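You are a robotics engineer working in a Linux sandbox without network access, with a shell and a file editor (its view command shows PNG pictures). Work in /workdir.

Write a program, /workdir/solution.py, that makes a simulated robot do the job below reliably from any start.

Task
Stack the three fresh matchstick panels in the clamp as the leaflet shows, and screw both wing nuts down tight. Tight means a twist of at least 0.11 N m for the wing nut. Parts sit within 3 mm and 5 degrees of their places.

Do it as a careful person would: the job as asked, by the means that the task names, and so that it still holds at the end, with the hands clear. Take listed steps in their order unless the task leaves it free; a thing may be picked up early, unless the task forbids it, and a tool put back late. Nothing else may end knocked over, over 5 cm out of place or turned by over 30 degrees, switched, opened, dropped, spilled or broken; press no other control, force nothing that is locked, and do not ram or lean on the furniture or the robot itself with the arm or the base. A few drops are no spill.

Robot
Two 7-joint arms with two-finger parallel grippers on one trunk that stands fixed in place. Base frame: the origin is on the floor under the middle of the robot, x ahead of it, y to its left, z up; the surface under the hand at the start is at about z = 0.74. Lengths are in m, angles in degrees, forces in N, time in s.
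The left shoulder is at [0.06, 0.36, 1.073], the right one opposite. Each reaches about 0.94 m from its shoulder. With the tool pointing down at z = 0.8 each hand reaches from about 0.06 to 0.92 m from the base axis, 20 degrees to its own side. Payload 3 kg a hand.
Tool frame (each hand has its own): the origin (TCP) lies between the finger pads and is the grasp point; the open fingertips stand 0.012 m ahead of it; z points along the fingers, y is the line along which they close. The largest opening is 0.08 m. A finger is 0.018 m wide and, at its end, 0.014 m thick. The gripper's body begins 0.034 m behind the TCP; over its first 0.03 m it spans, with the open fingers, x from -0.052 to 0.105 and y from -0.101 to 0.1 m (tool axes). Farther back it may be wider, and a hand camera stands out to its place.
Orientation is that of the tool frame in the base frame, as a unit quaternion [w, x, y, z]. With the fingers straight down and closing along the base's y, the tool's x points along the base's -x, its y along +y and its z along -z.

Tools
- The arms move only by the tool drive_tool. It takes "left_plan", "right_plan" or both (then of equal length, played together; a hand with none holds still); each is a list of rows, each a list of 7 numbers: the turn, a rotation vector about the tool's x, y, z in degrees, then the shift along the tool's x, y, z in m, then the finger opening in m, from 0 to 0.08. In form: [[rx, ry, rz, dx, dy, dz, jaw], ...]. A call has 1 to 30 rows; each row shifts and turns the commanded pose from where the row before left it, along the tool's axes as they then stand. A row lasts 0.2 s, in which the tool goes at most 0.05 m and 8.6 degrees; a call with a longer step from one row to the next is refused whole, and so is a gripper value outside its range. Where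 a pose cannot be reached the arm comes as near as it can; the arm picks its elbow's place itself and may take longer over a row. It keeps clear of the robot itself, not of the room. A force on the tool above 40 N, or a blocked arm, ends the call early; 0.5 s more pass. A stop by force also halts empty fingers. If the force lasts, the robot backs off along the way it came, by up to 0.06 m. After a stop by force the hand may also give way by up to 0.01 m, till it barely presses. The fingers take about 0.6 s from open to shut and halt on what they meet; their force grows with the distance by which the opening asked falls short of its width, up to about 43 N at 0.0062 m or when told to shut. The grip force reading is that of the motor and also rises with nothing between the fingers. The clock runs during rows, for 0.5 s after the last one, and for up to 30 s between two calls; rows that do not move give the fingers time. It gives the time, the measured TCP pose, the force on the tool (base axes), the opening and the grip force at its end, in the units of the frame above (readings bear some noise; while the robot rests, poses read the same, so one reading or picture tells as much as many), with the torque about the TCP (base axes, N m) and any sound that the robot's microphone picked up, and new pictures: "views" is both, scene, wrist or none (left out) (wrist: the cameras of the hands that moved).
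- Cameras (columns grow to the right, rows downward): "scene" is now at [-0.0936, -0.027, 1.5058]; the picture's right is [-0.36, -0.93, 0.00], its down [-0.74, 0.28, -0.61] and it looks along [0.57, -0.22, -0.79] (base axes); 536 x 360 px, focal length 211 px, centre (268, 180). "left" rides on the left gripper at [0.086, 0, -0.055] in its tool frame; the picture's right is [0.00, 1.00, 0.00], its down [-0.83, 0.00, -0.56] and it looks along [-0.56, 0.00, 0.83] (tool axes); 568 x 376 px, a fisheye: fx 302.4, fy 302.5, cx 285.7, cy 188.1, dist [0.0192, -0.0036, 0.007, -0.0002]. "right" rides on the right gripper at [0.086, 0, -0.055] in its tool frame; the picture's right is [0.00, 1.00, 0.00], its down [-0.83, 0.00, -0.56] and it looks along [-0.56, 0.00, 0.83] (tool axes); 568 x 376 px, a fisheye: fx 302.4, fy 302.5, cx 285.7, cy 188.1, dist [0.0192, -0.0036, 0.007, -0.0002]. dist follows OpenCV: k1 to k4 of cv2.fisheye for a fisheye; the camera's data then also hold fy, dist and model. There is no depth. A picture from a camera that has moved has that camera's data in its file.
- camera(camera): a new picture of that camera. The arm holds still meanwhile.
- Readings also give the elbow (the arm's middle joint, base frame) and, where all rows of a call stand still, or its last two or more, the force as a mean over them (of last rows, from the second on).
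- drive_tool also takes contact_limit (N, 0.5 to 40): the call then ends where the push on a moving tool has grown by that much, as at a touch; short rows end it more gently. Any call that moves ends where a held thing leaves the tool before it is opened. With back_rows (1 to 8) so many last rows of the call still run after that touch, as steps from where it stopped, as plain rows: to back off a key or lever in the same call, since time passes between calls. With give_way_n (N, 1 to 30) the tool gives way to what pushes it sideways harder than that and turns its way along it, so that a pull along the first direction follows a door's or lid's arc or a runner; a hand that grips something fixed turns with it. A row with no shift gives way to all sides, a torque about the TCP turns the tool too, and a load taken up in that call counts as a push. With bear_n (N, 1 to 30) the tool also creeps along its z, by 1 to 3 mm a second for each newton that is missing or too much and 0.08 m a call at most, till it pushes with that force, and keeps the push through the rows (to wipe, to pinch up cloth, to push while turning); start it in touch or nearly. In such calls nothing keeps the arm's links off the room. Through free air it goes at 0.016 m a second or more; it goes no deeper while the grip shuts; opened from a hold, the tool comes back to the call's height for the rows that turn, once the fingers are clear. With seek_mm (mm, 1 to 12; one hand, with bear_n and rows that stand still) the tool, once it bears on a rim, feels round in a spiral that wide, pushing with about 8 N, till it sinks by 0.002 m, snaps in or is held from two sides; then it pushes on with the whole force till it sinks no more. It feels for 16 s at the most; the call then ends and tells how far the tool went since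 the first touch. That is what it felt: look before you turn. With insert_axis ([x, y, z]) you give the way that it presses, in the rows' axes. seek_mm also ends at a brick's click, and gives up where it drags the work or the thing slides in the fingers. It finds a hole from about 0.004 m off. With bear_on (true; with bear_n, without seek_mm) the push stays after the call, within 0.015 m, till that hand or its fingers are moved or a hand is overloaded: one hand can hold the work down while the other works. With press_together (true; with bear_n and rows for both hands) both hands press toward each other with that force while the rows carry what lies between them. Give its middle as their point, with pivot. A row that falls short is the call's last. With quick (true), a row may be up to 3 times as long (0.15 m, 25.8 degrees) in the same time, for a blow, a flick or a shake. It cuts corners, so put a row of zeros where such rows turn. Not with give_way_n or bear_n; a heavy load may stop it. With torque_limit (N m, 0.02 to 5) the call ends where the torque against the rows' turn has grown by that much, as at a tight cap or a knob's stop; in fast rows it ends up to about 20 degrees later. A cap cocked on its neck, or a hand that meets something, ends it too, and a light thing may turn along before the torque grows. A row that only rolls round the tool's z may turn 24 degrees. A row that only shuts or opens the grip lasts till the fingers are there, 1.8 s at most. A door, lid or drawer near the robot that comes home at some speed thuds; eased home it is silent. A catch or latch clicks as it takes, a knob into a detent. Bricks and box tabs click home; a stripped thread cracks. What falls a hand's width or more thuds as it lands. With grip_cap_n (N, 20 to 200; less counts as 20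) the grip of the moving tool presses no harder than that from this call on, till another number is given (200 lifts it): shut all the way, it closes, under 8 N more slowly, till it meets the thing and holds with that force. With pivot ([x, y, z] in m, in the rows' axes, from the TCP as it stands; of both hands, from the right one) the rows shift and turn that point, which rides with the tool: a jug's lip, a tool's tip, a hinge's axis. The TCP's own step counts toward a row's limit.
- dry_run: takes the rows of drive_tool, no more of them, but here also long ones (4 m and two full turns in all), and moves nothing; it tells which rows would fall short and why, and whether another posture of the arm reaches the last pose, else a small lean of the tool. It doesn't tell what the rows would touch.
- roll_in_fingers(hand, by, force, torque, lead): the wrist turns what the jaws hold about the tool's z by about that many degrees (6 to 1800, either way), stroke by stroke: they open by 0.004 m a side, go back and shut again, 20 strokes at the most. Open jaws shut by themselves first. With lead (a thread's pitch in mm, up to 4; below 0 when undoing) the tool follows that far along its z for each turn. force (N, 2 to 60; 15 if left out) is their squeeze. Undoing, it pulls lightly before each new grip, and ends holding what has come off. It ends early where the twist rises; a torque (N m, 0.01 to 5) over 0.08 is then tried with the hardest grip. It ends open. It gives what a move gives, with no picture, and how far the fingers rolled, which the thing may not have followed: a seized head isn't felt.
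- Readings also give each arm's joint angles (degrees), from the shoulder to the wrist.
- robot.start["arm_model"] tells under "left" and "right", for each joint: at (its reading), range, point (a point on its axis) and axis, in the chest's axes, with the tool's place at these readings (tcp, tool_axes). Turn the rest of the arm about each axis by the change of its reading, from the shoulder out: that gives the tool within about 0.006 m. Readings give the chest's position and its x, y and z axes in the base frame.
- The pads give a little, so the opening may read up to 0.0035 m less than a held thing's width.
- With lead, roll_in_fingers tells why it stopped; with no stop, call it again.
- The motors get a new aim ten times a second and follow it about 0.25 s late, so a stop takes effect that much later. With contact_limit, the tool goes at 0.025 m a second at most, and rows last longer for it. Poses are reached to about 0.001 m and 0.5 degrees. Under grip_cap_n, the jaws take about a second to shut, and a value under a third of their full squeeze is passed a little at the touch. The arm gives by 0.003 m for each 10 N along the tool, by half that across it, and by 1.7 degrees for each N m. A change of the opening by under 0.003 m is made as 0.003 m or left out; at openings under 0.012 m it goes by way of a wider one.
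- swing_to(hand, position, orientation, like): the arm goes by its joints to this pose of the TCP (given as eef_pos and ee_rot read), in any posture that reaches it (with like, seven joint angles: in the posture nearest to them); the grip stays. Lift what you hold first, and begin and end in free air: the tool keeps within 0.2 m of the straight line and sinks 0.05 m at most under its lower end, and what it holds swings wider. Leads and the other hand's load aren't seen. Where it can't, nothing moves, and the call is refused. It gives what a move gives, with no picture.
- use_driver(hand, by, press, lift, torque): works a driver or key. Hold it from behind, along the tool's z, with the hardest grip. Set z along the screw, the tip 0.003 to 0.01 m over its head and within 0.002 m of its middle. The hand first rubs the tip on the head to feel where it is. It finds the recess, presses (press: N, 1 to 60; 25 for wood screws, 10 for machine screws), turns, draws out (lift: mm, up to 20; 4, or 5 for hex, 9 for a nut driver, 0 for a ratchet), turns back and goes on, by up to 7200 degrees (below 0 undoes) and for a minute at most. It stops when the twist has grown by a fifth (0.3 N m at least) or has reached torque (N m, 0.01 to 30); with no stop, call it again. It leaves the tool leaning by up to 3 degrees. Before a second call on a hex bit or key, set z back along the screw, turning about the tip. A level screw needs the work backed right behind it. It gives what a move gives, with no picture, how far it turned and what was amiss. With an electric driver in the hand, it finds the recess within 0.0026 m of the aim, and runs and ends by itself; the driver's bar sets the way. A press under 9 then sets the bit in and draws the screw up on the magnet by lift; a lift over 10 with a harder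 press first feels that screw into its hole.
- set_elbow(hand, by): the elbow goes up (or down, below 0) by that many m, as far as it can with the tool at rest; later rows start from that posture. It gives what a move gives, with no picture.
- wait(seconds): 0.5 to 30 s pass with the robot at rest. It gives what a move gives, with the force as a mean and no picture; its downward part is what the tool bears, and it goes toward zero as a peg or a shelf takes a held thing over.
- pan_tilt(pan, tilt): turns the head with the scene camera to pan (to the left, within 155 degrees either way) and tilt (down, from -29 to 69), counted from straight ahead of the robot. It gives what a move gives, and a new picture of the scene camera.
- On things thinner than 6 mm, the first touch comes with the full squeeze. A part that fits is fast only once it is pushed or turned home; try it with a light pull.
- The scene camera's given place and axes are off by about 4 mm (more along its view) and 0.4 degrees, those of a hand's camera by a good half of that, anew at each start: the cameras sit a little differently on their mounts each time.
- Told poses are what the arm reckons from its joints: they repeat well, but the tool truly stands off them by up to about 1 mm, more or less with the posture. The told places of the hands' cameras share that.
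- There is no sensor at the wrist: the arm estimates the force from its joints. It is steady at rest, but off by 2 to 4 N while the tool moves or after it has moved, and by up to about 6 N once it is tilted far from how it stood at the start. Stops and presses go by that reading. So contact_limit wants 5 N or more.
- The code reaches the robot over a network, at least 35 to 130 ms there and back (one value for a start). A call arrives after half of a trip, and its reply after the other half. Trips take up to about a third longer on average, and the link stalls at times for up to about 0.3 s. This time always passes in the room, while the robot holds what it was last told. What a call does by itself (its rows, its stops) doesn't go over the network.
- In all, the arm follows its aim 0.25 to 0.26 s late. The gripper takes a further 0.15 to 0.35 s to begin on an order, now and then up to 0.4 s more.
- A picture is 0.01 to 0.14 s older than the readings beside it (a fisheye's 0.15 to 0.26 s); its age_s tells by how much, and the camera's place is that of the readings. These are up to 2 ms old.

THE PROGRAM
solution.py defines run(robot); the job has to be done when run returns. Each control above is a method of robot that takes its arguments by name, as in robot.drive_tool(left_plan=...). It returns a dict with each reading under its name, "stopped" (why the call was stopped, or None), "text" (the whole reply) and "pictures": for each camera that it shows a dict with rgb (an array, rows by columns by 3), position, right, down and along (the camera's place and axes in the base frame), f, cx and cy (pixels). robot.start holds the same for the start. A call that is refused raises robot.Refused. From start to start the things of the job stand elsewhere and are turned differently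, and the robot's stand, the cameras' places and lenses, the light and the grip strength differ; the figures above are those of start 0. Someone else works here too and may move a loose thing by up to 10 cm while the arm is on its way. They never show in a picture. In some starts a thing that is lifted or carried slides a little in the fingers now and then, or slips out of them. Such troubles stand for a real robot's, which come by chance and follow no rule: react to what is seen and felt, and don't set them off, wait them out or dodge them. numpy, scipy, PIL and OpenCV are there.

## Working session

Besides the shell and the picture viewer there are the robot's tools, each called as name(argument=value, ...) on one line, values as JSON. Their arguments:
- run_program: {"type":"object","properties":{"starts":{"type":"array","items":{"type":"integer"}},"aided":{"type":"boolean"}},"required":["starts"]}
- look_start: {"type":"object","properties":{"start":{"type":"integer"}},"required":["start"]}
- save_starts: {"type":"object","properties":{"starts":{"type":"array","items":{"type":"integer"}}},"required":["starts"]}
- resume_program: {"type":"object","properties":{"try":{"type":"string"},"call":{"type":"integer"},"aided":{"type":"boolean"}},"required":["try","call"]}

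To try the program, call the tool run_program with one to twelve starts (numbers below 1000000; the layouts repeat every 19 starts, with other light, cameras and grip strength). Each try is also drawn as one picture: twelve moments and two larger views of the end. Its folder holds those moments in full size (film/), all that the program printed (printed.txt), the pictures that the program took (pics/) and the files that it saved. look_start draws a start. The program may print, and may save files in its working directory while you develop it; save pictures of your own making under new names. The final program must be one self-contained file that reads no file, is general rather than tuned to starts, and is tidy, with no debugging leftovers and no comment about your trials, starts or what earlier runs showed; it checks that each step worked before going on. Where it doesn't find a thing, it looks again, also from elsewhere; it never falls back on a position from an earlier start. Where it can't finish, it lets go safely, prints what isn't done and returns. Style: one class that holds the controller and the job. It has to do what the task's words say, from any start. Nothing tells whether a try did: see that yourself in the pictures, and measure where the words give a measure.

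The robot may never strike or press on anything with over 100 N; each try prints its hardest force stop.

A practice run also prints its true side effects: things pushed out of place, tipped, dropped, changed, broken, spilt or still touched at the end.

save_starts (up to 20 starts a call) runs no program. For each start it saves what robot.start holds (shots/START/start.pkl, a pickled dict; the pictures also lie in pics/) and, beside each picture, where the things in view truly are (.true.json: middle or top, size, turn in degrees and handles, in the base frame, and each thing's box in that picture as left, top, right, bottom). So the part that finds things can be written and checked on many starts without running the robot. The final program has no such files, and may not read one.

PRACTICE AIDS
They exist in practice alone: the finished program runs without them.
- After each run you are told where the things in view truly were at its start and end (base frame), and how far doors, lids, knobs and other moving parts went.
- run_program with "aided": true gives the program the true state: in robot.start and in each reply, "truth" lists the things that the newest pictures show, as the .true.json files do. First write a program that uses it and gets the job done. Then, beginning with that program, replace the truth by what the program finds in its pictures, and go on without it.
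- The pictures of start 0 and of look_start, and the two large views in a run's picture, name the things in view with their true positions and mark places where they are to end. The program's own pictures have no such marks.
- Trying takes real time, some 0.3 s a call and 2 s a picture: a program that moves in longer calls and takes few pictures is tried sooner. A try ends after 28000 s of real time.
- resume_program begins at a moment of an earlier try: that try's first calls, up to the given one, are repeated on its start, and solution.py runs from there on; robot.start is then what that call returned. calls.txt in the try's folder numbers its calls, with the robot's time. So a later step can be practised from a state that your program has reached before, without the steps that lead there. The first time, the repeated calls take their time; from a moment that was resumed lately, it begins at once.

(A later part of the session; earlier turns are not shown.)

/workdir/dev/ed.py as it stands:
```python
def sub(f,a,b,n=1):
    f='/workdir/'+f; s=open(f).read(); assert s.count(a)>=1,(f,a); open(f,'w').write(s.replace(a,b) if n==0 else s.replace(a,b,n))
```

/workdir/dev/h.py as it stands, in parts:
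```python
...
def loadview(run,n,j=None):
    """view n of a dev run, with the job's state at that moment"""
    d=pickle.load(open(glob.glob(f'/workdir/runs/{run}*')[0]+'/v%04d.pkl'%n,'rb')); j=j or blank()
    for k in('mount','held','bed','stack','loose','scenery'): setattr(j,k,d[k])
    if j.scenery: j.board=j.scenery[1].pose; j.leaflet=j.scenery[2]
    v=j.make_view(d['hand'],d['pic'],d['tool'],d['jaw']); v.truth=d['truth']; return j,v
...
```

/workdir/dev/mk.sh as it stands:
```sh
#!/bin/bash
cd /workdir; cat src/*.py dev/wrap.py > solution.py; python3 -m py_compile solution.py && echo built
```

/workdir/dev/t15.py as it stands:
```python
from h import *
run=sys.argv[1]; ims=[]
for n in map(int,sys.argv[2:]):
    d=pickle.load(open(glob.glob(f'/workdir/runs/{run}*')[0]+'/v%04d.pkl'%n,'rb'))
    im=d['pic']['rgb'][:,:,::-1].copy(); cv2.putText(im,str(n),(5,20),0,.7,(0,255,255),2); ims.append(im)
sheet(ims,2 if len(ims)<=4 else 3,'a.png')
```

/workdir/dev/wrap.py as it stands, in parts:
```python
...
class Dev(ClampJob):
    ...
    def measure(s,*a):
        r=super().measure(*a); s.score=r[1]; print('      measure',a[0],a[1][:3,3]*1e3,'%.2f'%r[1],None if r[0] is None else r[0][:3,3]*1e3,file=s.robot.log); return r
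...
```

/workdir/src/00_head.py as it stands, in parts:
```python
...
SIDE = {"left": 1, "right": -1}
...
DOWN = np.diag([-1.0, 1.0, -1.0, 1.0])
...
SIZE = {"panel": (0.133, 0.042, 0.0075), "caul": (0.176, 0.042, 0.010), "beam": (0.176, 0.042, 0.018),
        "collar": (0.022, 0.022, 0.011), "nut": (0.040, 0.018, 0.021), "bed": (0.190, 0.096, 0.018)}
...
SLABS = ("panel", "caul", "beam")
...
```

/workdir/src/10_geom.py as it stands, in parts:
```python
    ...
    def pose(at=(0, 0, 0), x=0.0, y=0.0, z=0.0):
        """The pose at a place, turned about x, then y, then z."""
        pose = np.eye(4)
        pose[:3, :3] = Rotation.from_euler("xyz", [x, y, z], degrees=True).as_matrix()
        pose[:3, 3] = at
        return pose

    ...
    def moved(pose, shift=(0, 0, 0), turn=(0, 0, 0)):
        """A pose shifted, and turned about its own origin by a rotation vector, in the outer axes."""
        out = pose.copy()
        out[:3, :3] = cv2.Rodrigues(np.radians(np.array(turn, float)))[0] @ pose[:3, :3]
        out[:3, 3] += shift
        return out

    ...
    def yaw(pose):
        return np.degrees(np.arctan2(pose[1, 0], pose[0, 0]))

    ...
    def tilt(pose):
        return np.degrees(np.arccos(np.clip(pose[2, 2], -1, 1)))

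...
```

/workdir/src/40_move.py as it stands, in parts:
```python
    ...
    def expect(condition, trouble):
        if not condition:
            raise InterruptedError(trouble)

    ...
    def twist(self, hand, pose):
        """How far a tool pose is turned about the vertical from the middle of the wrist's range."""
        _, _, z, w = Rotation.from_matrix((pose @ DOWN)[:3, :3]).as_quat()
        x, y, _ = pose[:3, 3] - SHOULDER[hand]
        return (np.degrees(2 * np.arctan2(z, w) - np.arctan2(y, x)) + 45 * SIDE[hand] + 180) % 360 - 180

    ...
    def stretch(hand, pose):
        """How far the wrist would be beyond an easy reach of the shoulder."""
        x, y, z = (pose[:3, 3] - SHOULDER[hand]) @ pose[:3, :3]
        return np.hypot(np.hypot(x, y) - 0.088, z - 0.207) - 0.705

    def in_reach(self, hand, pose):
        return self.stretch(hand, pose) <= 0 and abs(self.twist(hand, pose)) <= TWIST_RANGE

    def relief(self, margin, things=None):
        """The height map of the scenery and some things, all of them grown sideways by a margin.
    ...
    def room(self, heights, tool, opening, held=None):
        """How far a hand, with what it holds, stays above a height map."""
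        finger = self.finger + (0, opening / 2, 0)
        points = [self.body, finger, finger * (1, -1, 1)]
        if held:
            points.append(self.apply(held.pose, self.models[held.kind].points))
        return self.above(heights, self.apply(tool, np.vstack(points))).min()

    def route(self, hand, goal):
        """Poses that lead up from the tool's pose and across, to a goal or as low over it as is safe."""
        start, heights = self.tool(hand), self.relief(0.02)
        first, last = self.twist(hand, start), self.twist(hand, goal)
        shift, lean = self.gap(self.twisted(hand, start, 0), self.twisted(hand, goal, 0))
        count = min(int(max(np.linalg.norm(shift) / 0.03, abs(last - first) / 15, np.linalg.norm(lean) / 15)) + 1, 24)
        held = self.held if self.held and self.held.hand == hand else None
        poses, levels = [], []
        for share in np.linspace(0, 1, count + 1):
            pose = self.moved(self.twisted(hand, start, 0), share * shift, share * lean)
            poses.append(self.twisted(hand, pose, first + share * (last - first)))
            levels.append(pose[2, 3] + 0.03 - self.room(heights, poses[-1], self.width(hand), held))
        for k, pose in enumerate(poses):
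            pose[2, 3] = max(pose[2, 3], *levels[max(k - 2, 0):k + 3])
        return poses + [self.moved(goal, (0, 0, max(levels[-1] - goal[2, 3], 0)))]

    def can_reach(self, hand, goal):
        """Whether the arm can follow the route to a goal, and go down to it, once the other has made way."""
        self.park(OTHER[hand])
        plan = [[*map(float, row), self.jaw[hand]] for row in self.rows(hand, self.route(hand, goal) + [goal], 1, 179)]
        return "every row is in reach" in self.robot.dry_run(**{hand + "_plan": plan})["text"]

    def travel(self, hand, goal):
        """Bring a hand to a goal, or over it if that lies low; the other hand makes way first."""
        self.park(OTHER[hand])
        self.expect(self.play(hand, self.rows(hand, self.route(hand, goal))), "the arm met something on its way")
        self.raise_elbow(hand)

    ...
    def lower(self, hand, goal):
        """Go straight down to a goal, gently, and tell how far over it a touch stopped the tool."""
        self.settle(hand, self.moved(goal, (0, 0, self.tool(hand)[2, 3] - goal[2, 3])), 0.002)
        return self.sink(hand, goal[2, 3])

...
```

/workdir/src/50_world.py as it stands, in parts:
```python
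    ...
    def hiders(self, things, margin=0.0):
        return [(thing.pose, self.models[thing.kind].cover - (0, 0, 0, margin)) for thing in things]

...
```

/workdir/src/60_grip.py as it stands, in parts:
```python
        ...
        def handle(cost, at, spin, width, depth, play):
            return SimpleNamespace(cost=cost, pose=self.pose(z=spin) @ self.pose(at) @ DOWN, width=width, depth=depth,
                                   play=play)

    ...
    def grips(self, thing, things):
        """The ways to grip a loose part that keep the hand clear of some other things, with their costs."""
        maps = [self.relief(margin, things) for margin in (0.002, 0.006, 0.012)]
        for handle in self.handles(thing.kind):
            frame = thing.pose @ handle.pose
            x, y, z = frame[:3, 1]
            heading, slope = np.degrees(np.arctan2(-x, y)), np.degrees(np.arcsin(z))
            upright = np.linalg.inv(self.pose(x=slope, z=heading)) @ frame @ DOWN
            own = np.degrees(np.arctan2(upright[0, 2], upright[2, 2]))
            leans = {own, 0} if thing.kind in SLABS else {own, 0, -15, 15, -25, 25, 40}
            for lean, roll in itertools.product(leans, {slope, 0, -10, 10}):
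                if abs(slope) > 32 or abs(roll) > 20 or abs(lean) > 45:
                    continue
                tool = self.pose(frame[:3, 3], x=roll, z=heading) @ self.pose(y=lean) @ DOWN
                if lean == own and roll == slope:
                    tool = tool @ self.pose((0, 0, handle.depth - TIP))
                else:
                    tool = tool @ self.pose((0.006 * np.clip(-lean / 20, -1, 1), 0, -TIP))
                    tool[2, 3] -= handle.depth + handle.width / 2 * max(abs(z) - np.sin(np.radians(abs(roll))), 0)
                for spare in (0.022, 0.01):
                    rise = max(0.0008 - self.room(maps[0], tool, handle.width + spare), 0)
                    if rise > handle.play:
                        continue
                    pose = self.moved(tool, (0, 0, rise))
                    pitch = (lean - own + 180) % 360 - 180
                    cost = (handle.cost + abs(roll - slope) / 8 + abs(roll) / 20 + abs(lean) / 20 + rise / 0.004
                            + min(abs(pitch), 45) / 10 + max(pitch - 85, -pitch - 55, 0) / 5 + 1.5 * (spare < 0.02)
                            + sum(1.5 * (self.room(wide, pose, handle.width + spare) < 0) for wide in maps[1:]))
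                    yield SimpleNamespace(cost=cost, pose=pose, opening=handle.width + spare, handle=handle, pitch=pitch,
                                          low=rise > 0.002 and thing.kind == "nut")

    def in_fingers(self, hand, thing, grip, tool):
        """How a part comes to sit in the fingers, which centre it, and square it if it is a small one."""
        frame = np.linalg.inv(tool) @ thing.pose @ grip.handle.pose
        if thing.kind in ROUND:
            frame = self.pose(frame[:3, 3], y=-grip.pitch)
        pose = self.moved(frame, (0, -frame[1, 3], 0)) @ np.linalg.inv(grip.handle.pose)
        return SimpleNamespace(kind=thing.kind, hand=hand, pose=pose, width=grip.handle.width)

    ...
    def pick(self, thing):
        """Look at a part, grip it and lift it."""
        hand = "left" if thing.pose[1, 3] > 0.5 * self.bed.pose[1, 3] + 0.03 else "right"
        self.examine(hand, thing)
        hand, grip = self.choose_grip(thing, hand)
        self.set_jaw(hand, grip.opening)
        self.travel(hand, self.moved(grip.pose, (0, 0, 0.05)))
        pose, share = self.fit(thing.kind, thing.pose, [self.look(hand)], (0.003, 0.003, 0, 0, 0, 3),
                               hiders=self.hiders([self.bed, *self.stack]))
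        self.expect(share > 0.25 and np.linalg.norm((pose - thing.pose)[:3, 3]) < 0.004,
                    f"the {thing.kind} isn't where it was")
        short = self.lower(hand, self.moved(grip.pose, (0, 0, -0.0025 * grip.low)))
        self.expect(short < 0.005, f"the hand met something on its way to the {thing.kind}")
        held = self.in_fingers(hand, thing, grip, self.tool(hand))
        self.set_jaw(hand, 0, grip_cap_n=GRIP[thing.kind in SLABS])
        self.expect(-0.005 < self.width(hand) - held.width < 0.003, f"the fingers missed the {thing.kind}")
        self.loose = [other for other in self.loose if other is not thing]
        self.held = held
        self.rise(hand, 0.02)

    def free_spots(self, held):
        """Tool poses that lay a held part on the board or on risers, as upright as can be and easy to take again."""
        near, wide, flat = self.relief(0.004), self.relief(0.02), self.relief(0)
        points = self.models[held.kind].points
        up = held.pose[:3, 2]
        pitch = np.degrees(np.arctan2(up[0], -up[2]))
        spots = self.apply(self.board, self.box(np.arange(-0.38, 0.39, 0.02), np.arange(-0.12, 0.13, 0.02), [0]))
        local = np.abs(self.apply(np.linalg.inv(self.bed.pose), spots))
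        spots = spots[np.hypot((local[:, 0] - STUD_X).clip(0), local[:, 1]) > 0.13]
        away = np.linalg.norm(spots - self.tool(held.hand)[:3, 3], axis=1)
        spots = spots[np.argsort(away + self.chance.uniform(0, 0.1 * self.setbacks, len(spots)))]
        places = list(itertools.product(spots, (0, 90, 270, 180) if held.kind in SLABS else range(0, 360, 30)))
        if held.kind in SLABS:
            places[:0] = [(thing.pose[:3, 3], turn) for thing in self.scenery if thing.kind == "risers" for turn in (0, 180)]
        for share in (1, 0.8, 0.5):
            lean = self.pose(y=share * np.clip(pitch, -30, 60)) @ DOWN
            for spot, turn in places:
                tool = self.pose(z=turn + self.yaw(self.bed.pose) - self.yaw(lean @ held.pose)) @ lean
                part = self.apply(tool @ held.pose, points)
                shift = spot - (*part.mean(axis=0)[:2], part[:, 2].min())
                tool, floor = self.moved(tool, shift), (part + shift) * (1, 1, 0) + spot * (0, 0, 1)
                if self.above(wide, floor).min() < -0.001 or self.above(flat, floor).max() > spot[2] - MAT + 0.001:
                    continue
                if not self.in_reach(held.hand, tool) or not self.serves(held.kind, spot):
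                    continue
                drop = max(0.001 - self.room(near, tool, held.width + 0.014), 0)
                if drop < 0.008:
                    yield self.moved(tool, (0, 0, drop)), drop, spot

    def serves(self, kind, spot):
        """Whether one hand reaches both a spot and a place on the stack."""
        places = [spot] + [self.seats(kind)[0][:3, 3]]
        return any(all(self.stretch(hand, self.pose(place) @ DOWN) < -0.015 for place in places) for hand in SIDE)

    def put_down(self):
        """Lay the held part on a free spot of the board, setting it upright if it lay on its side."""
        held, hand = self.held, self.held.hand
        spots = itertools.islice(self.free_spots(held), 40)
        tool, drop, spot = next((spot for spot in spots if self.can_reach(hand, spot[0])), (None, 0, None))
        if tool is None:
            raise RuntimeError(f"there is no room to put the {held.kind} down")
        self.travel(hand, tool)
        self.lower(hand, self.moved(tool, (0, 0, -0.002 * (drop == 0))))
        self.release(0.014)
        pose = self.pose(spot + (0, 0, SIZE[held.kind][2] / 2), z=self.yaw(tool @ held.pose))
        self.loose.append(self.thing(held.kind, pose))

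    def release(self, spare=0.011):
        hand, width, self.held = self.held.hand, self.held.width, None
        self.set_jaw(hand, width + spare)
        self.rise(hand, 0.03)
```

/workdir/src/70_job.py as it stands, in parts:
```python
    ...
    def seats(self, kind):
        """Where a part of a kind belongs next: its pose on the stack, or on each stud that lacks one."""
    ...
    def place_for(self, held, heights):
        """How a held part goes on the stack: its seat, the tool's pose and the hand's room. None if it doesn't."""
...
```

```bash
cd /workdir/dev && grep -E "^(4[3-9]|7[0-9]) " ../runs/031_start9/log.txt | cut -c1-170; cat > t25.py <<'E'
from h import *
for n in (45,72):
    j,v=loadview('031_start9',n); j2,v2=loadview('031_start9',n-2)
    b=min([t for t in j.loose if t.kind=='nut'],key=lambda t:t.pose[0,3]); others=[t for t in j.loose if t is not b]
    t0=time.time(); b.pose,s=j.measure('nut',b.pose,[v2,v],j.hiders([j.bed]+others)); t1=time.time()
    G=list(j.grips(b,others)); print(b.pose, 'board',j.board[:3,3],j.yaw(j.board),t1-t0,time.time()-t1)
    print([(round(g.cost,1),round(g.handle.width*1e3),round(g.pitch),round(j.tilt(g.pose@DOWN)),[round(j.twist(x,g.pose)) for x in SIDE]) for g in G])
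E
python3 t25.py; python3 t15.py 031_start9 72 76 >/dev/null; cp a.png b.png; python3 t15.py 031_start5 63 95; python3 -c "
import cv2,numpy as np; cv2.imwrite('a.png',np.vstack([cv2.imread('b.png'),cv2.imread('a.png')]))"
```

```text
43 r 7 {} [0.2998, -0.0987, 0.8835] F [-1.9, -1.8, 0.4] T [0.22, -0.12, -0.2] w 0.0799 j [-25 -52  84   1] 106.2  
44 set_elbow right [1.7, -15.4, 51.6, 163.2, 24.9, 29.4, 29.8] [0.0241, -0.2961, 1.3909] 108.0 None
45 camera 14
46 r 1 {} [0.2997, -0.0988, 0.8836] F [-0.6, 2.1, 1.0] T [-0.1, -0.05, -0.13] w 0.0799 j [  2 -15  52  30] 110.8  
47 r 3 {} [0.2996, -0.0989, 0.914] F [-1.7, -1.2, 1.0] T [0.25, -0.01, -0.09] w 0.0799 j [  5 -22  48  27] 112.0  
48 r 19 {} [0.3779, -0.5812, 1.0579] F [-1.1, 1.6, 1.2] T [-0.1, -0.09, -0.12] w 0.0799 j [-26 -27  -9 -42] 116.4  
49 swing_to right [-32.3, -27.4, -2.0, 148.0, -1.1, 59.5, -43.9] [-0.0031, -0.3242, 1.3911] 117.4 None
70 r 7 {} [0.3007, -0.0993, 0.8849] F [-0.5, -0.8, 2.0] T [0.15, -0.11, -0.11] w 0.0799 j [-25 -51  84   1] 167.9  
71 set_elbow right [9.3, -13.9, 42.6, 163.8, 20.1, 27.8, 33.4] [0.034, -0.308, 1.3939] 169.9 None
72 camera 22
73 dry_run every row is in reach
74 r 1 {} [0.3017, -0.0996, 0.8852] F [-0.2, 0.1, 0.4] T [0.0, 0.02, -0.11] w 0.05 j [  9 -14  43  33] 173.4  
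75 r 6 {} [0.2978, -0.1678, 0.8022] F [-0.6, 0.7, 1.4] T [-0.07, 0.0, 0.08] w 0.05 j [-3  4 35 73] 175.3  
76 camera 23
77 r 17 {'contact_limit': 8} [0.2986, -0.1673, 0.7527] F [-1.9, -0.3, 0.7] T [0.01, 0.02, -0.01] w 0.05 j [ 32  19  -6 100] 179.5 stopped in row 17 (right hand): the forc
78 r 1 {'grip_cap_n': 20} [0.2986, -0.1672, 0.7526] F [-2.0, -0.2, 0.8] T [0.02, 0.01, -0.01] w 0.0376 j [ 32  19  -6 100] 180.9  
79 r 2 {} [0.2987, -0.1665, 0.7723] F [-1.3, -0.4, 0.6] T [0.1, -0.08, -0.02] w 0.0376 j [20 13  6 93] 181.9  Traceback (most recent call last):
  File "/workdir/dev/t25.py", line 3, in <module>
    j,v=loadview('031_start9',n); j2,v2=loadview('031_start9',n-2)
                                        ~~~~~~~~^^^^^^^^^^^^^^^^^^
  File "/workdir/dev/h.py", line 28, in loadview
    d=pickle.load(open(glob.glob(f'/workdir/runs/{run}*')[0]+'/v%04d.pkl'%n,'rb')); j=j or blank()
                  ~~~~^^^^^^^^^^^^^^^^^^^^^^^^^^^^^^^^^^^^^^^^^^^^^^^^^^^^^^^^^^^
FileNotFoundError: [Errno 2] No such file or directory: '/workdir/runs/031_start9/v0043.pkl'
```

View /workdir/dev/a.png

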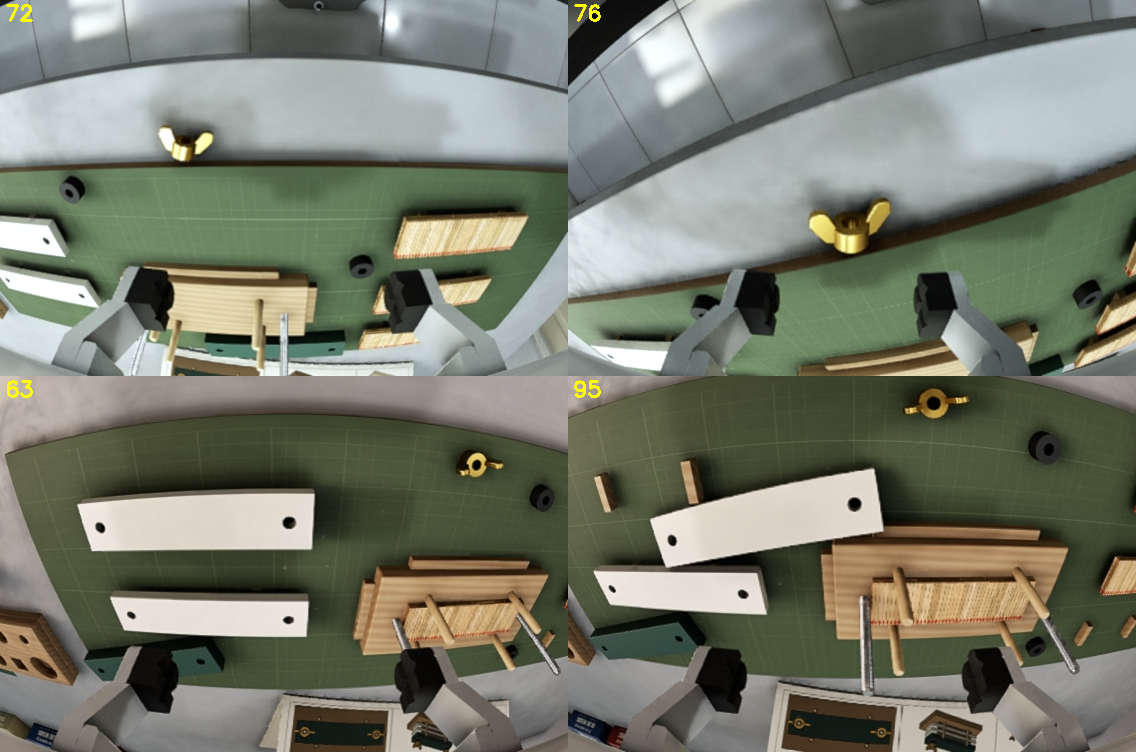

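```bash
cd /workdir/dev && python3 - <<'E'
from ed import sub
sub('src/60_grip.py','''            for lean, roll in itertools.product(leans, {slope, 0, -10, 10}):
''','''            asides = (0,) if thing.kind in SLABS else (0, -0.004, 0.004)
            for lean, roll, aside in itertools.product(leans, {slope, 0, -10, 10}, asides):
''')
sub('src/60_grip.py','''tool = self.pose(frame[:3, 3], x=roll, z=heading) @ self.pose(y=lean) @ DOWN''','''tool = self.pose(frame[:3, 3], x=roll, z=heading) @ self.pose((aside, 0, 0), y=lean) @ DOWN''')
sub('src/60_grip.py','rise = max(0.0008 - self.room','rise = max(0.0005 - self.room')
sub('src/60_grip.py','''+ 1.5 * (spare < 0.02)
''','''+ 1.5 * (spare < 0.02)
                            + abs(aside) / 0.002
''')
sub('src/60_grip.py',''', handle=handle, pitch=pitch,
                                          low=rise > 0.002 and thing.kind == "nut")''',''', handle=handle, pitch=pitch)''')
sub('src/60_grip.py','''        short = self.lower(hand, self.moved(grip.pose, (0, 0, -0.0025 * grip.low)))
        self.expect(short < 0.005, f"the hand''','''        self.expect(self.lower(hand, grip.pose) < 0.004, f"the hand''')
sub('src/60_grip.py','''                if not self.in_reach(held.hand, tool) or not self.serves(held.kind, spot):
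                    continue
                drop = max(0.001 - self.room(near, tool, held.width + 0.014), 0)
                if drop < 0.008:
                    yield self.moved(tool, (0, 0, drop)), drop, spot

    def serves(self, kind, spot):
        """Whether one hand reaches both a spot and a place on the stack."""
        places = [spot] + [self.seats(kind)[0][:3, 3]]
        return any(all(self.stretch(hand, self.pose(place) @ DOWN) < -0.015 for place in places) for hand in SIDE)
''','''                drop = max(0.001 - self.room(near, tool, held.width + 0.014), 0)
                if drop < 0.008 and self.in_reach(held.hand, tool):
                    pose = self.pose(spot + (0, 0, SIZE[held.kind][2] / 2), z=self.yaw(tool @ held.pose))
                    yield self.moved(tool, (0, 0, drop or -0.002)), self.thing(held.kind, pose)

    def serves(self, thing):
        """Whether there is an easy grip on a part that takes it straight to the stack."""
        heights = self.relief(0.002, self.stack)
        return any(self.in_reach(hand, self.moved(grip.pose, (0.015, 0, 0)))
                   and self.place_for(self.in_fingers(hand, thing, grip, grip.pose), heights)
                   for grip in self.grips(thing, self.stack + self.loose) if grip.cost < 2 for hand in SIDE)
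''')
sub('src/60_grip.py','''        spots = itertools.islice(self.free_spots(held), 40)
        tool, drop, spot = next((spot for spot in spots if self.can_reach(hand, spot[0])), (None, 0, None))
        if tool is None:
            raise RuntimeError(f"there is no room to put the {held.kind} down")
        self.travel(hand, tool)
        self.lower(hand, self.moved(tool, (0, 0, -0.002 * (drop == 0))))
        self.release(0.014)
        pose = self.pose(spot + (0, 0, SIZE[held.kind][2] / 2), z=self.yaw(tool @ held.pose))
        self.loose.append(self.thing(held.kind, pose))
''','''        spots = list(itertools.islice(self.free_spots(held), 100))
        for tool, thing in itertools.chain((spot for spot in spots if self.serves(spot[1])), spots):
            if self.can_reach(hand, tool):
                self.travel(hand, tool)
                self.lower(hand, tool)
                self.release(0.014)
                return self.loose.append(thing)
        raise RuntimeError(f"there is no room to put the {held.kind} down")
''')
sub('src/40_move.py','''            pose[2, 3] = max(pose[2, 3], *levels[max(k - 2, 0):k + 3])''','''            pose[2, 3] = max(min(start[2, 3], goal[2, 3]) if held else pose[2, 3], *levels[max(k - 2, 0):k + 3])''')
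sub('src/40_move.py','''"""Poses that lead up from the tool's pose and across, to a goal or as low over it as is safe."""''','''"""Poses that lead from the tool's pose to a goal, or as low over it as is safe. Parts are carried low."""''')
E
cat > t25.py <<'E'
from h import *
for n,m in ((45,42),(72,69)):
    j,v=loadview('031_start9',n); j2,v2=loadview('031_start9',m)
    b=min([t for t in j.loose if t.kind=='nut'],key=lambda t:t.pose[0,3]); others=[t for t in j.loose if t is not b]
    t0=time.time(); b.pose,s=j.measure('nut',b.pose,[v2,v],j.hiders([j.bed]+others)); t1=time.time()
    G=sorted(j.grips(b,others),key=lambda g:g.cost); print(b.pose[:3,3]*1e3, 'board',j.board[:3,3],j.yaw(j.board),t1-t0,time.time()-t1,len(G))
    print([(round(g.cost,1),round(g.handle.width*1e3),round(g.pitch),round(j.tilt(g.pose@DOWN)),[round(j.twist(x,g.pose)) for x in SIDE]) for g in G[:6]])
j,v=loadview('031_start6',400); b=[t for t in j.loose if t.kind=='nut'][0]
g=[g for g in j.grips(b,j.stack) if g.handle.width>0.03]; g=min(g,key=lambda g:g.cost+9*(not j.in_reach('right',g.pose)))
j.held=j.in_fingers('right',b,g,g.pose); j.loose=[]; j.tool=lambda h:g.pose
t0=time.time(); S=list(itertools.islice(j.free_spots(j.held),100)); t1=time.time()
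print(len(S),t1-t0,[(tuple(np.round(s[1].pose[:2,3]*1e3).astype(int).tolist()),round(j.yaw(s[1].pose)),j.serves(s[1])) for s in S[:8]],(time.time()-t1)/8)
E
ls ../runs/031_start9/v00[467]*; OMP_NUM_THREADS=1 python3 t25.py
```

```text
../runs/031_start9/v0042.pkl
../runs/031_start9/v0045.pkl
../runs/031_start9/v0061.pkl
../runs/031_start9/v0063.pkl
../runs/031_start9/v0069.pkl
../runs/031_start9/v0072.pkl
../runs/031_start9/v0076.pkl
[ 304.62 -169.56  748.98] board [ 0.47 -0.17  0.75] -89.99769063697721 1.6041159629821777 0.040962934494018555 4
[(np.float64(15.5), 40, 92, 0, [90, -106]), (np.float64(17.0), 40, 92, 0, [90, -106]), (np.float64(21.5), 40, -92, 0, [-90, 74]), (np.float64(23.0), 40, -92, 0, [-90, 74])]
[ 304.49 -169.54  748.98] board [ 0.47 -0.17  0.75] -89.99769063697721 1.5787832736968994 0.03777027130126953 6
[(np.float64(14.8), 40, 92, 0, [91, -104]), (np.float64(15.3), 40, 92, 0, [91, -104]), (np.float64(16.8), 40, 92, 0, [91, -104]), (np.float64(20.8), 40, -92, 0, [-89, 76]), (np.float64(21.3), 40, -92, 0, [-89, 76]), (np.float64(21.3), 40, -92, 0, [-89, 76])]
100 0.0639195442199707 [((694, -229), 90, False), ((674, -249), 60, False), ((674, -249), 90, False), ((674, -249), 120, True), ((674, -249), 150, True), ((674, -249), 180, True), ((674, -249), -150, True), ((674, -249), -120, False)] 0.08078715205192566
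```

```bash
cd /workdir/dev && ./mk.sh
```

```text
built
```

run_program(starts=[8,10,11,12,13,14,15,16,17], aided=true)

```text
start 8: the program ran to its end; ended at 866 s after 462 calls; force stops 0; side effects: none; picture: runs/032_start8/film.png
truly, at the start (base frame, m): fresh panel middle [0.564, 0.165, 0.766], turned -90.0 degrees; caul middle [0.484, -0.31, 0.767], turned -90.0 degrees; fresh panel middle [0.474, 0.165, 0.766], turned -90.0 degrees; caul middle [0.394, -0.31, 0.767], turned -90.0 degrees; fresh panel middle [0.384, 0.165, 0.766], turned -90.0 degrees; clamp beam middle [0.574, -0.31, 0.761], turned -90.0 degrees; collar middle [0.328, -0.12, 0.757], turned 154.0 degrees; collar middle [0.613, 0.015, 0.757], turned -95.0 degrees; wing nut middle [0.387, -0.035, 0.762], turned 132.0 degrees; wing nut middle [0.435, 0.059, 0.762], turned 121.0 degrees; clamp kit leaflet middle [0.779, -0.101, 0.873], turned -84.0 degrees; clamp bed middle [0.489, -0.07, 0.803], turned -90.0 degrees; clamp kit board middle [0.474, -0.07, 0.751], turned -90.0 degrees
truly, at the end (base frame, m): fresh panel middle [0.49, -0.069, 0.808], turned -91.0 degrees; caul middle [0.489, -0.07, 0.782], turned -90.0 degrees; fresh panel middle [0.489, -0.069, 0.791], turned -90.0 degrees; caul middle [0.49, -0.071, 0.8], turned -90.0 degrees; fresh panel middle [0.49, -0.069, 0.774], turned -90.0 degrees; clamp beam middle [0.49, -0.07, 0.821], turned -90.0 degrees; collar middle [0.49, 0.002, 0.836], turned 157.0 degrees; collar middle [0.489, -0.142, 0.836], turned -176.0 degrees; wing nut middle [0.489, 0.002, 0.852], turned -179.0 degrees; wing nut middle [0.489, -0.142, 0.852], turned 30.0 degrees; burnisher middle [0.389, -0.632, 0.779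], turned -90.0 degrees; rubbing cork middle [0.319, -0.632, 0.771], turned -90.0 degrees; stain bottle middle [0.464, -0.632, 0.778], turned -90.0 degrees; wax brush middle [0.469, -0.712, 0.785], turned -90.0 degrees; oil bottle middle [0.397, -0.712, 0.775], turned -90.0 degrees; wax tin middle [0.319, -0.712, 0.76], turned -90.0 degrees
The stack is clamped and both wing nuts are tight.
calls 462 pics 72 real 928

start 10: the program ran to its end; ended at 861 s after 479 calls; force stops 0; side effects: none; picture: runs/032_start10/film.png
truly, at the start (base frame, m): fresh panel middle [0.564, 0.115, 0.766], turned -90.0 degrees; caul middle [0.484, -0.36, 0.767], turned -90.0 degrees; fresh panel middle [0.474, 0.115, 0.766], turned -90.0 degrees; caul middle [0.394, -0.36, 0.767], turned -90.0 degrees; fresh panel middle [0.384, 0.115, 0.766], turned -90.0 degrees; clamp beam middle [0.574, -0.36, 0.761], turned -90.0 degrees; collar middle [0.584, -0.053, 0.757], turned 64.0 degrees; collar middle [0.328, -0.053, 0.757], turned 142.0 degrees; wing nut middle [0.594, -0.239, 0.762], turned 41.0 degrees; wing nut middle [0.294, -0.209, 0.748], turned 84.0 degrees; clamp bed middle [0.489, -0.12, 0.803], turned -90.0 degrees; clamp kit leaflet middle [0.788, -0.1, 0.873], turned -96.0 degrees; clamp kit board middle [0.474, -0.12, 0.751], turned -90.0 degrees
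truly, at the end (base frame, m): fresh panel middle [0.489, -0.119, 0.791], turned -90.0 degrees; caul middle [0.488, -0.12, 0.8], turned -90.0 degrees; fresh panel middle [0.489, -0.119, 0.808], turned -91.0 degrees; caul middle [0.489, -0.12, 0.782], turned -90.0 degrees; fresh panel middle [0.49, -0.118, 0.774], turned -90.0 degrees; clamp beam middle [0.489, -0.119, 0.821], turned -91.0 degrees; collar middle [0.488, -0.192, 0.836], turned -33.0 degrees; collar middle [0.49, -0.048, 0.836], turned 125.0 degrees; wing nut middle [0.489, -0.192, 0.852], turned 13.0 degrees; wing nut middle [0.489, -0.048, 0.852], turned 172.0 degrees; burnisher middle [0.389, -0.682, 0.779], turned -90.0 degrees; rubbing cork middle [0.319, -0.682, 0.771], turned -90.0 degrees; stain bottle middle [0.464, -0.682, 0.778], turned -90.0 degrees; wax brush middle [0.469, -0.762, 0.785], turned -90.0 degrees; oil bottle middle [0.397, -0.762, 0.775], turned -90.0 degrees; wax tin middle [0.319, -0.762, 0.76], turned -90.0 degrees
The stack is clamped and both wing nuts are tight.
calls 479 pics 75 real 892

start 11: the program ran to its end; ended at 897 s after 477 calls; force stops 0; side effects: none; picture: runs/032_start11/film.png
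truly, at the start (base frame, m): fresh panel middle [0.564, 0.015, 0.766], turned -90.0 degrees; caul middle [0.484, -0.46, 0.767], turned -90.0 degrees; fresh panel middle [0.474, 0.015, 0.766], turned -90.0 degrees; caul middle [0.394, -0.46, 0.767], turned -90.0 degrees; fresh panel middle [0.384, 0.015, 0.766], turned -90.0 degrees; clamp beam middle [0.572, -0.439, 0.761], turned -105.0 degrees; collar middle [0.405, -0.295, 0.757], turned -7.0 degrees; collar middle [0.348, -0.254, 0.757], turned -40.0 degrees; wing nut middle [0.333, -0.134, 0.762], turned -36.0 degrees; wing nut middle [0.311, -0.417, 0.75], turned 67.0 degrees; clamp bed middle [0.489, -0.22, 0.803], turned -90.0 degrees; clamp kit board middle [0.474, -0.22, 0.751], turned -90.0 degrees; clamp kit leaflet middle [0.767, -0.203, 0.873], turned -96.0 degrees
truly, at the end (base frame, m): fresh panel middle [0.488, -0.219, 0.773], turned -90.0 degrees; caul middle [0.49, -0.221, 0.782], turned 90.0 degrees; fresh panel middle [0.489, -0.22, 0.808], turned -90.0 degrees; caul middle [0.489, -0.221, 0.799], turned -90.0 degrees; fresh panel middle [0.489, -0.22, 0.79], turned -90.0 degrees; clamp beam middle [0.489, -0.221, 0.82], turned -90.0 degrees; collar middle [0.488, -0.292, 0.835], turned 22.0 degrees; collar middle [0.489, -0.149, 0.835], turned -27.0 degrees; wing nut middle [0.489, -0.148, 0.851], turned -18.0 degrees; wing nut middle [0.489, -0.292, 0.851], turned 168.0 degrees; burnisher middle [0.389, -0.782, 0.779], turned -90.0 degrees; rubbing cork middle [0.319, -0.782, 0.771], turned -90.0 degrees; stain bottle middle [0.464, -0.782, 0.778], turned -90.0 degrees; wax brush middle [0.469, -0.862, 0.785], turned -90.0 degrees; oil bottle middle [0.397, -0.862, 0.775], turned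 -90.0 degrees; wax tin middle [0.319, -0.862, 0.76], turned -90.0 degrees
The stack is clamped and both wing nuts are tight.
calls 477 pics 77 real 1094

start 12: the program ran to its end; ended at 1017 s after 525 calls; force stops 0; side effects: none; picture: runs/032_start12/film.png
truly, at the start (base frame, m): fresh panel middle [0.614, 0.065, 0.766], turned -90.0 degrees; caul middle [0.534, -0.41, 0.767], turned -90.0 degrees; fresh panel middle [0.524, 0.065, 0.766], turned -90.0 degrees; caul middle [0.444, -0.41, 0.767], turned -90.0 degrees; fresh panel middle [0.434, 0.065, 0.766], turned -90.0 degrees; clamp beam middle [0.605, -0.466, 0.761], turned 93.0 degrees; collar middle [0.654, -0.178, 0.757], turned -99.0 degrees; collar middle [0.355, -0.344, 0.745], turned 3.0 degrees; wing nut middle [0.359, -0.104, 0.753], turned -151.0 degrees; wing nut middle [0.38, -0.281, 0.762], turned -174.0 degrees; clamp bed middle [0.539, -0.17, 0.803], turned -90.0 degrees; clamp kit board middle [0.524, -0.17, 0.751], turned -90.0 degrees; clamp kit leaflet middle [0.827, -0.185, 0.873], turned -83.0 degrees
truly, at the end (base frame, m): fresh panel middle [0.539, -0.169, 0.791], turned -90.0 degrees; caul middle [0.539, -0.171, 0.8], turned -90.0 degrees; fresh panel middle [0.539, -0.17, 0.774], turned -90.0 degrees; caul middle [0.54, -0.171, 0.782], turned -90.0 degrees; fresh panel middle [0.539, -0.171, 0.808], turned -90.0 degrees; clamp beam middle [0.539, -0.171, 0.821], turned 89.0 degrees; collar middle [0.539, -0.099, 0.836], turned -177.0 degrees; collar middle [0.538, -0.242, 0.836], turned 46.0 degrees; wing nut middle [0.539, -0.098, 0.852], turned -153.0 degrees; wing nut middle [0.539, -0.242, 0.852], turned -171.0 degrees; rubbing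 cork middle [0.369, -0.732, 0.771], turned -90.0 degrees; burnisher middle [0.439, -0.732, 0.779], turned -90.0 degrees; stain bottle middle [0.514, -0.732, 0.778], turned -90.0 degrees; oil bottle middle [0.447, -0.812, 0.775], turned -90.0 degrees; wax tin middle [0.369, -0.812, 0.76], turned -90.0 degrees; wax brush middle [0.519, -0.812, 0.785], turned -90.0 degrees
Setback: the nut slipped out of the fingers.
Setback: the fingers missed the nut.
The stack is clamped and both wing nuts are tight.
calls 525 pics 95 real 1002

start 13: the program ran to its end; ended at 1047 s after 534 calls; force stops 0; side effects: none; picture: runs/032_start13/film.png
truly, at the start (base frame, m): fresh panel middle [0.664, 0.165, 0.766], turned -90.0 degrees; caul middle [0.584, -0.31, 0.767], turned -90.0 degrees; fresh panel middle [0.574, 0.165, 0.766], turned -90.0 degrees; caul middle [0.494, -0.31, 0.767], turned -90.0 degrees; fresh panel middle [0.484, 0.165, 0.766], turned -90.0 degrees; clamp beam middle [0.674, -0.31, 0.761], turned -90.0 degrees; collar middle [0.747, 0.216, 0.745], turned -74.0 degrees; collar middle [0.437, -0.26, 0.757], turned 133.0 degrees; wing nut middle [0.494, -0.016, 0.762], turned -3.0 degrees; wing nut middle [0.438, -0.214, 0.762], turned -4.0 degrees; clamp bed middle [0.589, -0.07, 0.803], turned -90.0 degrees; clamp kit board middle [0.574, -0.07, 0.751], turned -90.0 degrees; clamp kit leaflet middle [0.877, -0.059, 0.873], turned -91.0 degrees
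truly, at the end (base frame, m): fresh panel middle [0.59, -0.069, 0.791], turned -90.0 degrees; caul middle [0.59, -0.071, 0.8], turned -90.0 degrees; fresh panel middle [0.589, -0.07, 0.774], turned -90.0 degrees; caul middle [0.589, -0.071, 0.782], turned -90.0 degrees; fresh panel middle [0.588, -0.07, 0.808], turned -90.0 degrees; clamp beam middle [0.589, -0.07, 0.821], turned -91.0 degrees; collar middle [0.588, -0.142, 0.836], turned -155.0 degrees; collar middle [0.589, 0.001, 0.836], turned 177.0 degrees; wing nut middle [0.589, -0.142, 0.852], turned 35.0 degrees; wing nut middle [0.589, 0.002, 0.852], turned -3.0 degrees; rubbing cork middle [0.419, -0.632, 0.771], turned -90.0 degrees; burnisher middle [0.489, -0.632, 0.779], turned -90.0 degrees; wax tin middle [0.419, -0.712, 0.76], turned -90.0 degrees; oil bottle middle [0.497, -0.712, 0.775], turned -90.0 degrees; stain bottle middle [0.564, -0.632, 0.778], turned -90.0 degrees; wax brush middle [0.569, -0.712, 0.785], turned -90.0 degrees
Setback: the caul slipped out of the fingers.
Setback: the panel slipped out of the fingers.
Setback: the nut slipped out of the fingers.
The stack is clamped and both wing nuts are tight.
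calls 534 pics 99 real 1083

start 14: the program ran to its end; ended at 1017 s after 526 calls; force stops 0; side effects: none; picture: runs/032_start14/film.png
truly, at the start (base frame, m): fresh panel middle [0.564, 0.115, 0.766], turned -90.0 degrees; caul middle [0.484, -0.36, 0.767], turned -90.0 degrees; fresh panel middle [0.474, 0.115, 0.766], turned -90.0 degrees; caul middle [0.394, -0.36, 0.767], turned -90.0 degrees; fresh panel middle [0.384, 0.115, 0.766], turned -90.0 degrees; clamp beam middle [0.629, -0.416, 0.76], turned -8.0 degrees; collar middle [0.312, 0.157, 0.745], turned -47.0 degrees; collar middle [0.609, -0.11, 0.757], turned 137.0 degrees; wing nut middle [0.588, -0.181, 0.762], turned -2.0 degrees; wing nut middle [0.61, -0.053, 0.762], turned 130.0 degrees; clamp kit leaflet middle [0.782, -0.12, 0.873], turned -100.0 degrees; clamp bed middle [0.489, -0.12, 0.803], turned -90.0 degrees; clamp kit board middle [0.474, -0.12, 0.751], turned -90.0 degrees
truly, at the end (base frame, m): fresh panel middle [0.489, -0.12, 0.79], turned -91.0 degrees; caul middle [0.489, -0.121, 0.781], turned -91.0 degrees; fresh panel middle [0.489, -0.121, 0.807], turned -91.0 degrees; caul middle [0.489, -0.121, 0.799], turned -91.0 degrees; fresh panel middle [0.489, -0.12, 0.773], turned -91.0 degrees; clamp beam middle [0.489, -0.12, 0.82], turned 89.0 degrees; collar middle [0.488, -0.192, 0.835], turned 157.0 degrees; collar middle [0.489, -0.048, 0.835], turned -77.0 degrees; wing nut middle [0.489, -0.048, 0.851], turned 157.0 degrees; wing nut middle [0.489, -0.192, 0.851], turned -130.0 degrees; burnisher middle [0.389, -0.682, 0.779], turned -90.0 degrees; rubbing cork middle [0.319, -0.682, 0.771], turned -90.0 degrees; stain bottle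 middle [0.464, -0.682, 0.778], turned -90.0 degrees; wax brush middle [0.469, -0.762, 0.785], turned -90.0 degrees; oil bottle middle [0.397, -0.762, 0.775], turned -90.0 degrees; wax tin middle [0.319, -0.762, 0.76], turned -90.0 degrees
The stack is clamped and both wing nuts are tight.
calls 526 pics 82 real 1244

start 15: the program ran to its end; ended at 908 s after 464 calls; force stops 0; side effects: none; picture: runs/032_start15/film.png
truly, at the start (base frame, m): fresh panel middle [0.664, 0.115, 0.766], turned -90.0 degrees; caul middle [0.584, -0.36, 0.767], turned -90.0 degrees; fresh panel middle [0.574, 0.115, 0.766], turned -90.0 degrees; caul middle [0.494, -0.36, 0.767], turned -90.0 degrees; fresh panel middle [0.484, 0.115, 0.766], turned -90.0 degrees; clamp beam middle [0.708, -0.446, 0.761], turned -60.0 degrees; collar middle [0.402, -0.181, 0.745], turned -23.0 degrees; collar middle [0.476, -0.205, 0.757], turned 101.0 degrees; wing nut middle [0.431, -0.314, 0.762], turned -32.0 degrees; wing nut middle [0.672, -0.03, 0.762], turned -105.0 degrees; clamp bed middle [0.589, -0.12, 0.803], turned -90.0 degrees; clamp kit board middle [0.574, -0.12, 0.751], turned -90.0 degrees; clamp kit leaflet middle [0.861, -0.088, 0.873], turned -86.0 degrees
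truly, at the end (base frame, m): fresh panel middle [0.589, -0.12, 0.773], turned -90.0 degrees; caul middle [0.589, -0.12, 0.782], turned -91.0 degrees; fresh panel middle [0.59, -0.119, 0.808], turned -90.0 degrees; caul middle [0.589, -0.121, 0.799], turned -90.0 degrees; fresh panel middle [0.589, -0.118, 0.79], turned -91.0 degrees; clamp beam middle [0.59, -0.12, 0.82], turned -90.0 degrees; collar middle [0.59, -0.048, 0.835], turned 53.0 degrees; collar middle [0.589, -0.192, 0.835], turned 105.0 degrees; wing nut middle [0.589, -0.048, 0.851], turned 175.0 degrees; wing nut middle [0.589, -0.192, 0.851], turned 21.0 degrees; rubbing cork middle [0.419, -0.682, 0.771], turned -90.0 degrees; burnisher middle [0.489, -0.682, 0.779], turned -90.0 degrees; wax tin middle [0.419, -0.762, 0.76], turned -90.0 degrees; stain bottle middle [0.564, -0.682, 0.778], turned -90.0 degrees; oil bottle middle [0.497, -0.762, 0.775], turned -90.0 degrees; wax brush middle [0.569, -0.762, 0.785], turned -90.0 degrees
The stack is clamped and both wing nuts are tight.
calls 464 pics 74 real 1039

start 16: the program ran to its end; ended at 933 s after 489 calls; force stops 0; side effects: none; picture: runs/032_start16/film.png
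truly, at the start (base frame, m): fresh panel middle [0.664, 0.165, 0.766], turned -90.0 degrees; caul middle [0.584, -0.31, 0.767], turned -90.0 degrees; fresh panel middle [0.574, 0.165, 0.766], turned -90.0 degrees; caul middle [0.494, -0.31, 0.767], turned -90.0 degrees; fresh panel middle [0.484, 0.165, 0.766], turned -90.0 degrees; clamp beam middle [0.674, -0.31, 0.761], turned -90.0 degrees; collar middle [0.45, -0.026, 0.757], turned -153.0 degrees; collar middle [0.696, -0.104, 0.757], turned 104.0 degrees; wing nut middle [0.438, -0.278, 0.762], turned 80.0 degrees; wing nut middle [0.454, 0.04, 0.762], turned -4.0 degrees; clamp bed middle [0.589, -0.07, 0.803], turned -90.0 degrees; clamp kit board middle [0.574, -0.07, 0.751], turned -90.0 degrees
truly, at the end (base frame, m): fresh panel middle [0.589, -0.069, 0.774], turned -90.0 degrees; caul middle [0.59, -0.069, 0.8], turned -90.0 degrees; fresh panel middle [0.59, -0.069, 0.808], turned -90.0 degrees; caul middle [0.59, -0.069, 0.782], turned -90.0 degrees; fresh panel middle [0.59, -0.069, 0.791], turned -90.0 degrees; clamp beam middle [0.589, -0.069, 0.821], turned -90.0 degrees; collar middle [0.588, -0.142, 0.836], turned -145.0 degrees; collar middle [0.589, 0.002, 0.836], turned 37.0 degrees; wing nut middle [0.59, 0.002, 0.852], turned 6.0 degrees; wing nut middle [0.589, -0.142, 0.852], turned -173.0 degrees; rubbing cork middle [0.419, -0.632, 0.771], turned -90.0 degrees; burnisher middle [0.489, -0.632, 0.779], turned -90.0 degrees; wax tin middle [0.419, -0.712, 0.76], turned -90.0 degrees; oil bottle middle [0.497, -0.712, 0.775], turned -90.0 degrees; stain bottle middle [0.564, -0.632, 0.778], turned -90.0 degrees; wax brush middle [0.569, -0.712, 0.785], turned -90.0 degrees
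The stack is clamped and both wing nuts are tight.
calls 489 pics 76 real 953

start 17: the program ran to its end; ended at 916 s after 462 calls; force stops 0; side effects: none; picture: runs/032_start17/film.png
truly, at the start (base frame, m): fresh panel middle [0.564, 0.015, 0.766], turned -90.0 degrees; caul middle [0.484, -0.46, 0.767], turned -90.0 degrees; fresh panel middle [0.474, 0.015, 0.766], turned -90.0 degrees; caul middle [0.394, -0.46, 0.767], turned -90.0 degrees; fresh panel middle [0.384, 0.015, 0.766], turned -90.0 degrees; clamp beam middle [0.597, -0.463, 0.761], turned -105.0 degrees; collar middle [0.568, -0.324, 0.757], turned -18.0 degrees; collar middle [0.312, -0.325, 0.745], turned 168.0 degrees; wing nut middle [0.352, -0.211, 0.762], turned 38.0 degrees; wing nut middle [0.394, -0.121, 0.762], turned 59.0 degrees; clamp bed middle [0.489, -0.22, 0.803], turned -90.0 degrees; clamp kit board middle [0.474, -0.22, 0.751], turned -90.0 degrees; clamp kit leaflet middle [0.772, -0.237, 0.873], turned -94.0 degrees
truly, at the end (base frame, m): fresh panel middle [0.489, -0.219, 0.773], turned -90.0 degrees; caul middle [0.489, -0.22, 0.781], turned -90.0 degrees; fresh panel middle [0.489, -0.221, 0.79], turned -90.0 degrees; caul middle [0.489, -0.221, 0.799], turned -90.0 degrees; fresh panel middle [0.489, -0.22, 0.808], turned -90.0 degrees; clamp beam middle [0.489, -0.22, 0.82], turned -90.0 degrees; collar middle [0.489, -0.148, 0.835], turned 49.0 degrees; collar middle [0.489, -0.291, 0.835], turned -117.0 degrees; wing nut middle [0.489, -0.292, 0.851], turned 75.0 degrees; wing nut middle [0.49, -0.148, 0.851], turned -20.0 degrees; burnisher middle [0.389, -0.782, 0.779], turned -90.0 degrees; rubbing cork middle [0.319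, -0.782, 0.771], turned -90.0 degrees; stain bottle middle [0.464, -0.782, 0.778], turned -90.0 degrees; wax brush middle [0.469, -0.862, 0.785], turned -90.0 degrees; oil bottle middle [0.397, -0.862, 0.775], turned -90.0 degrees; wax tin middle [0.319, -0.862, 0.76], turned -90.0 degrees
The stack is clamped and both wing nuts are tight.
calls 462 pics 75 real 907
```

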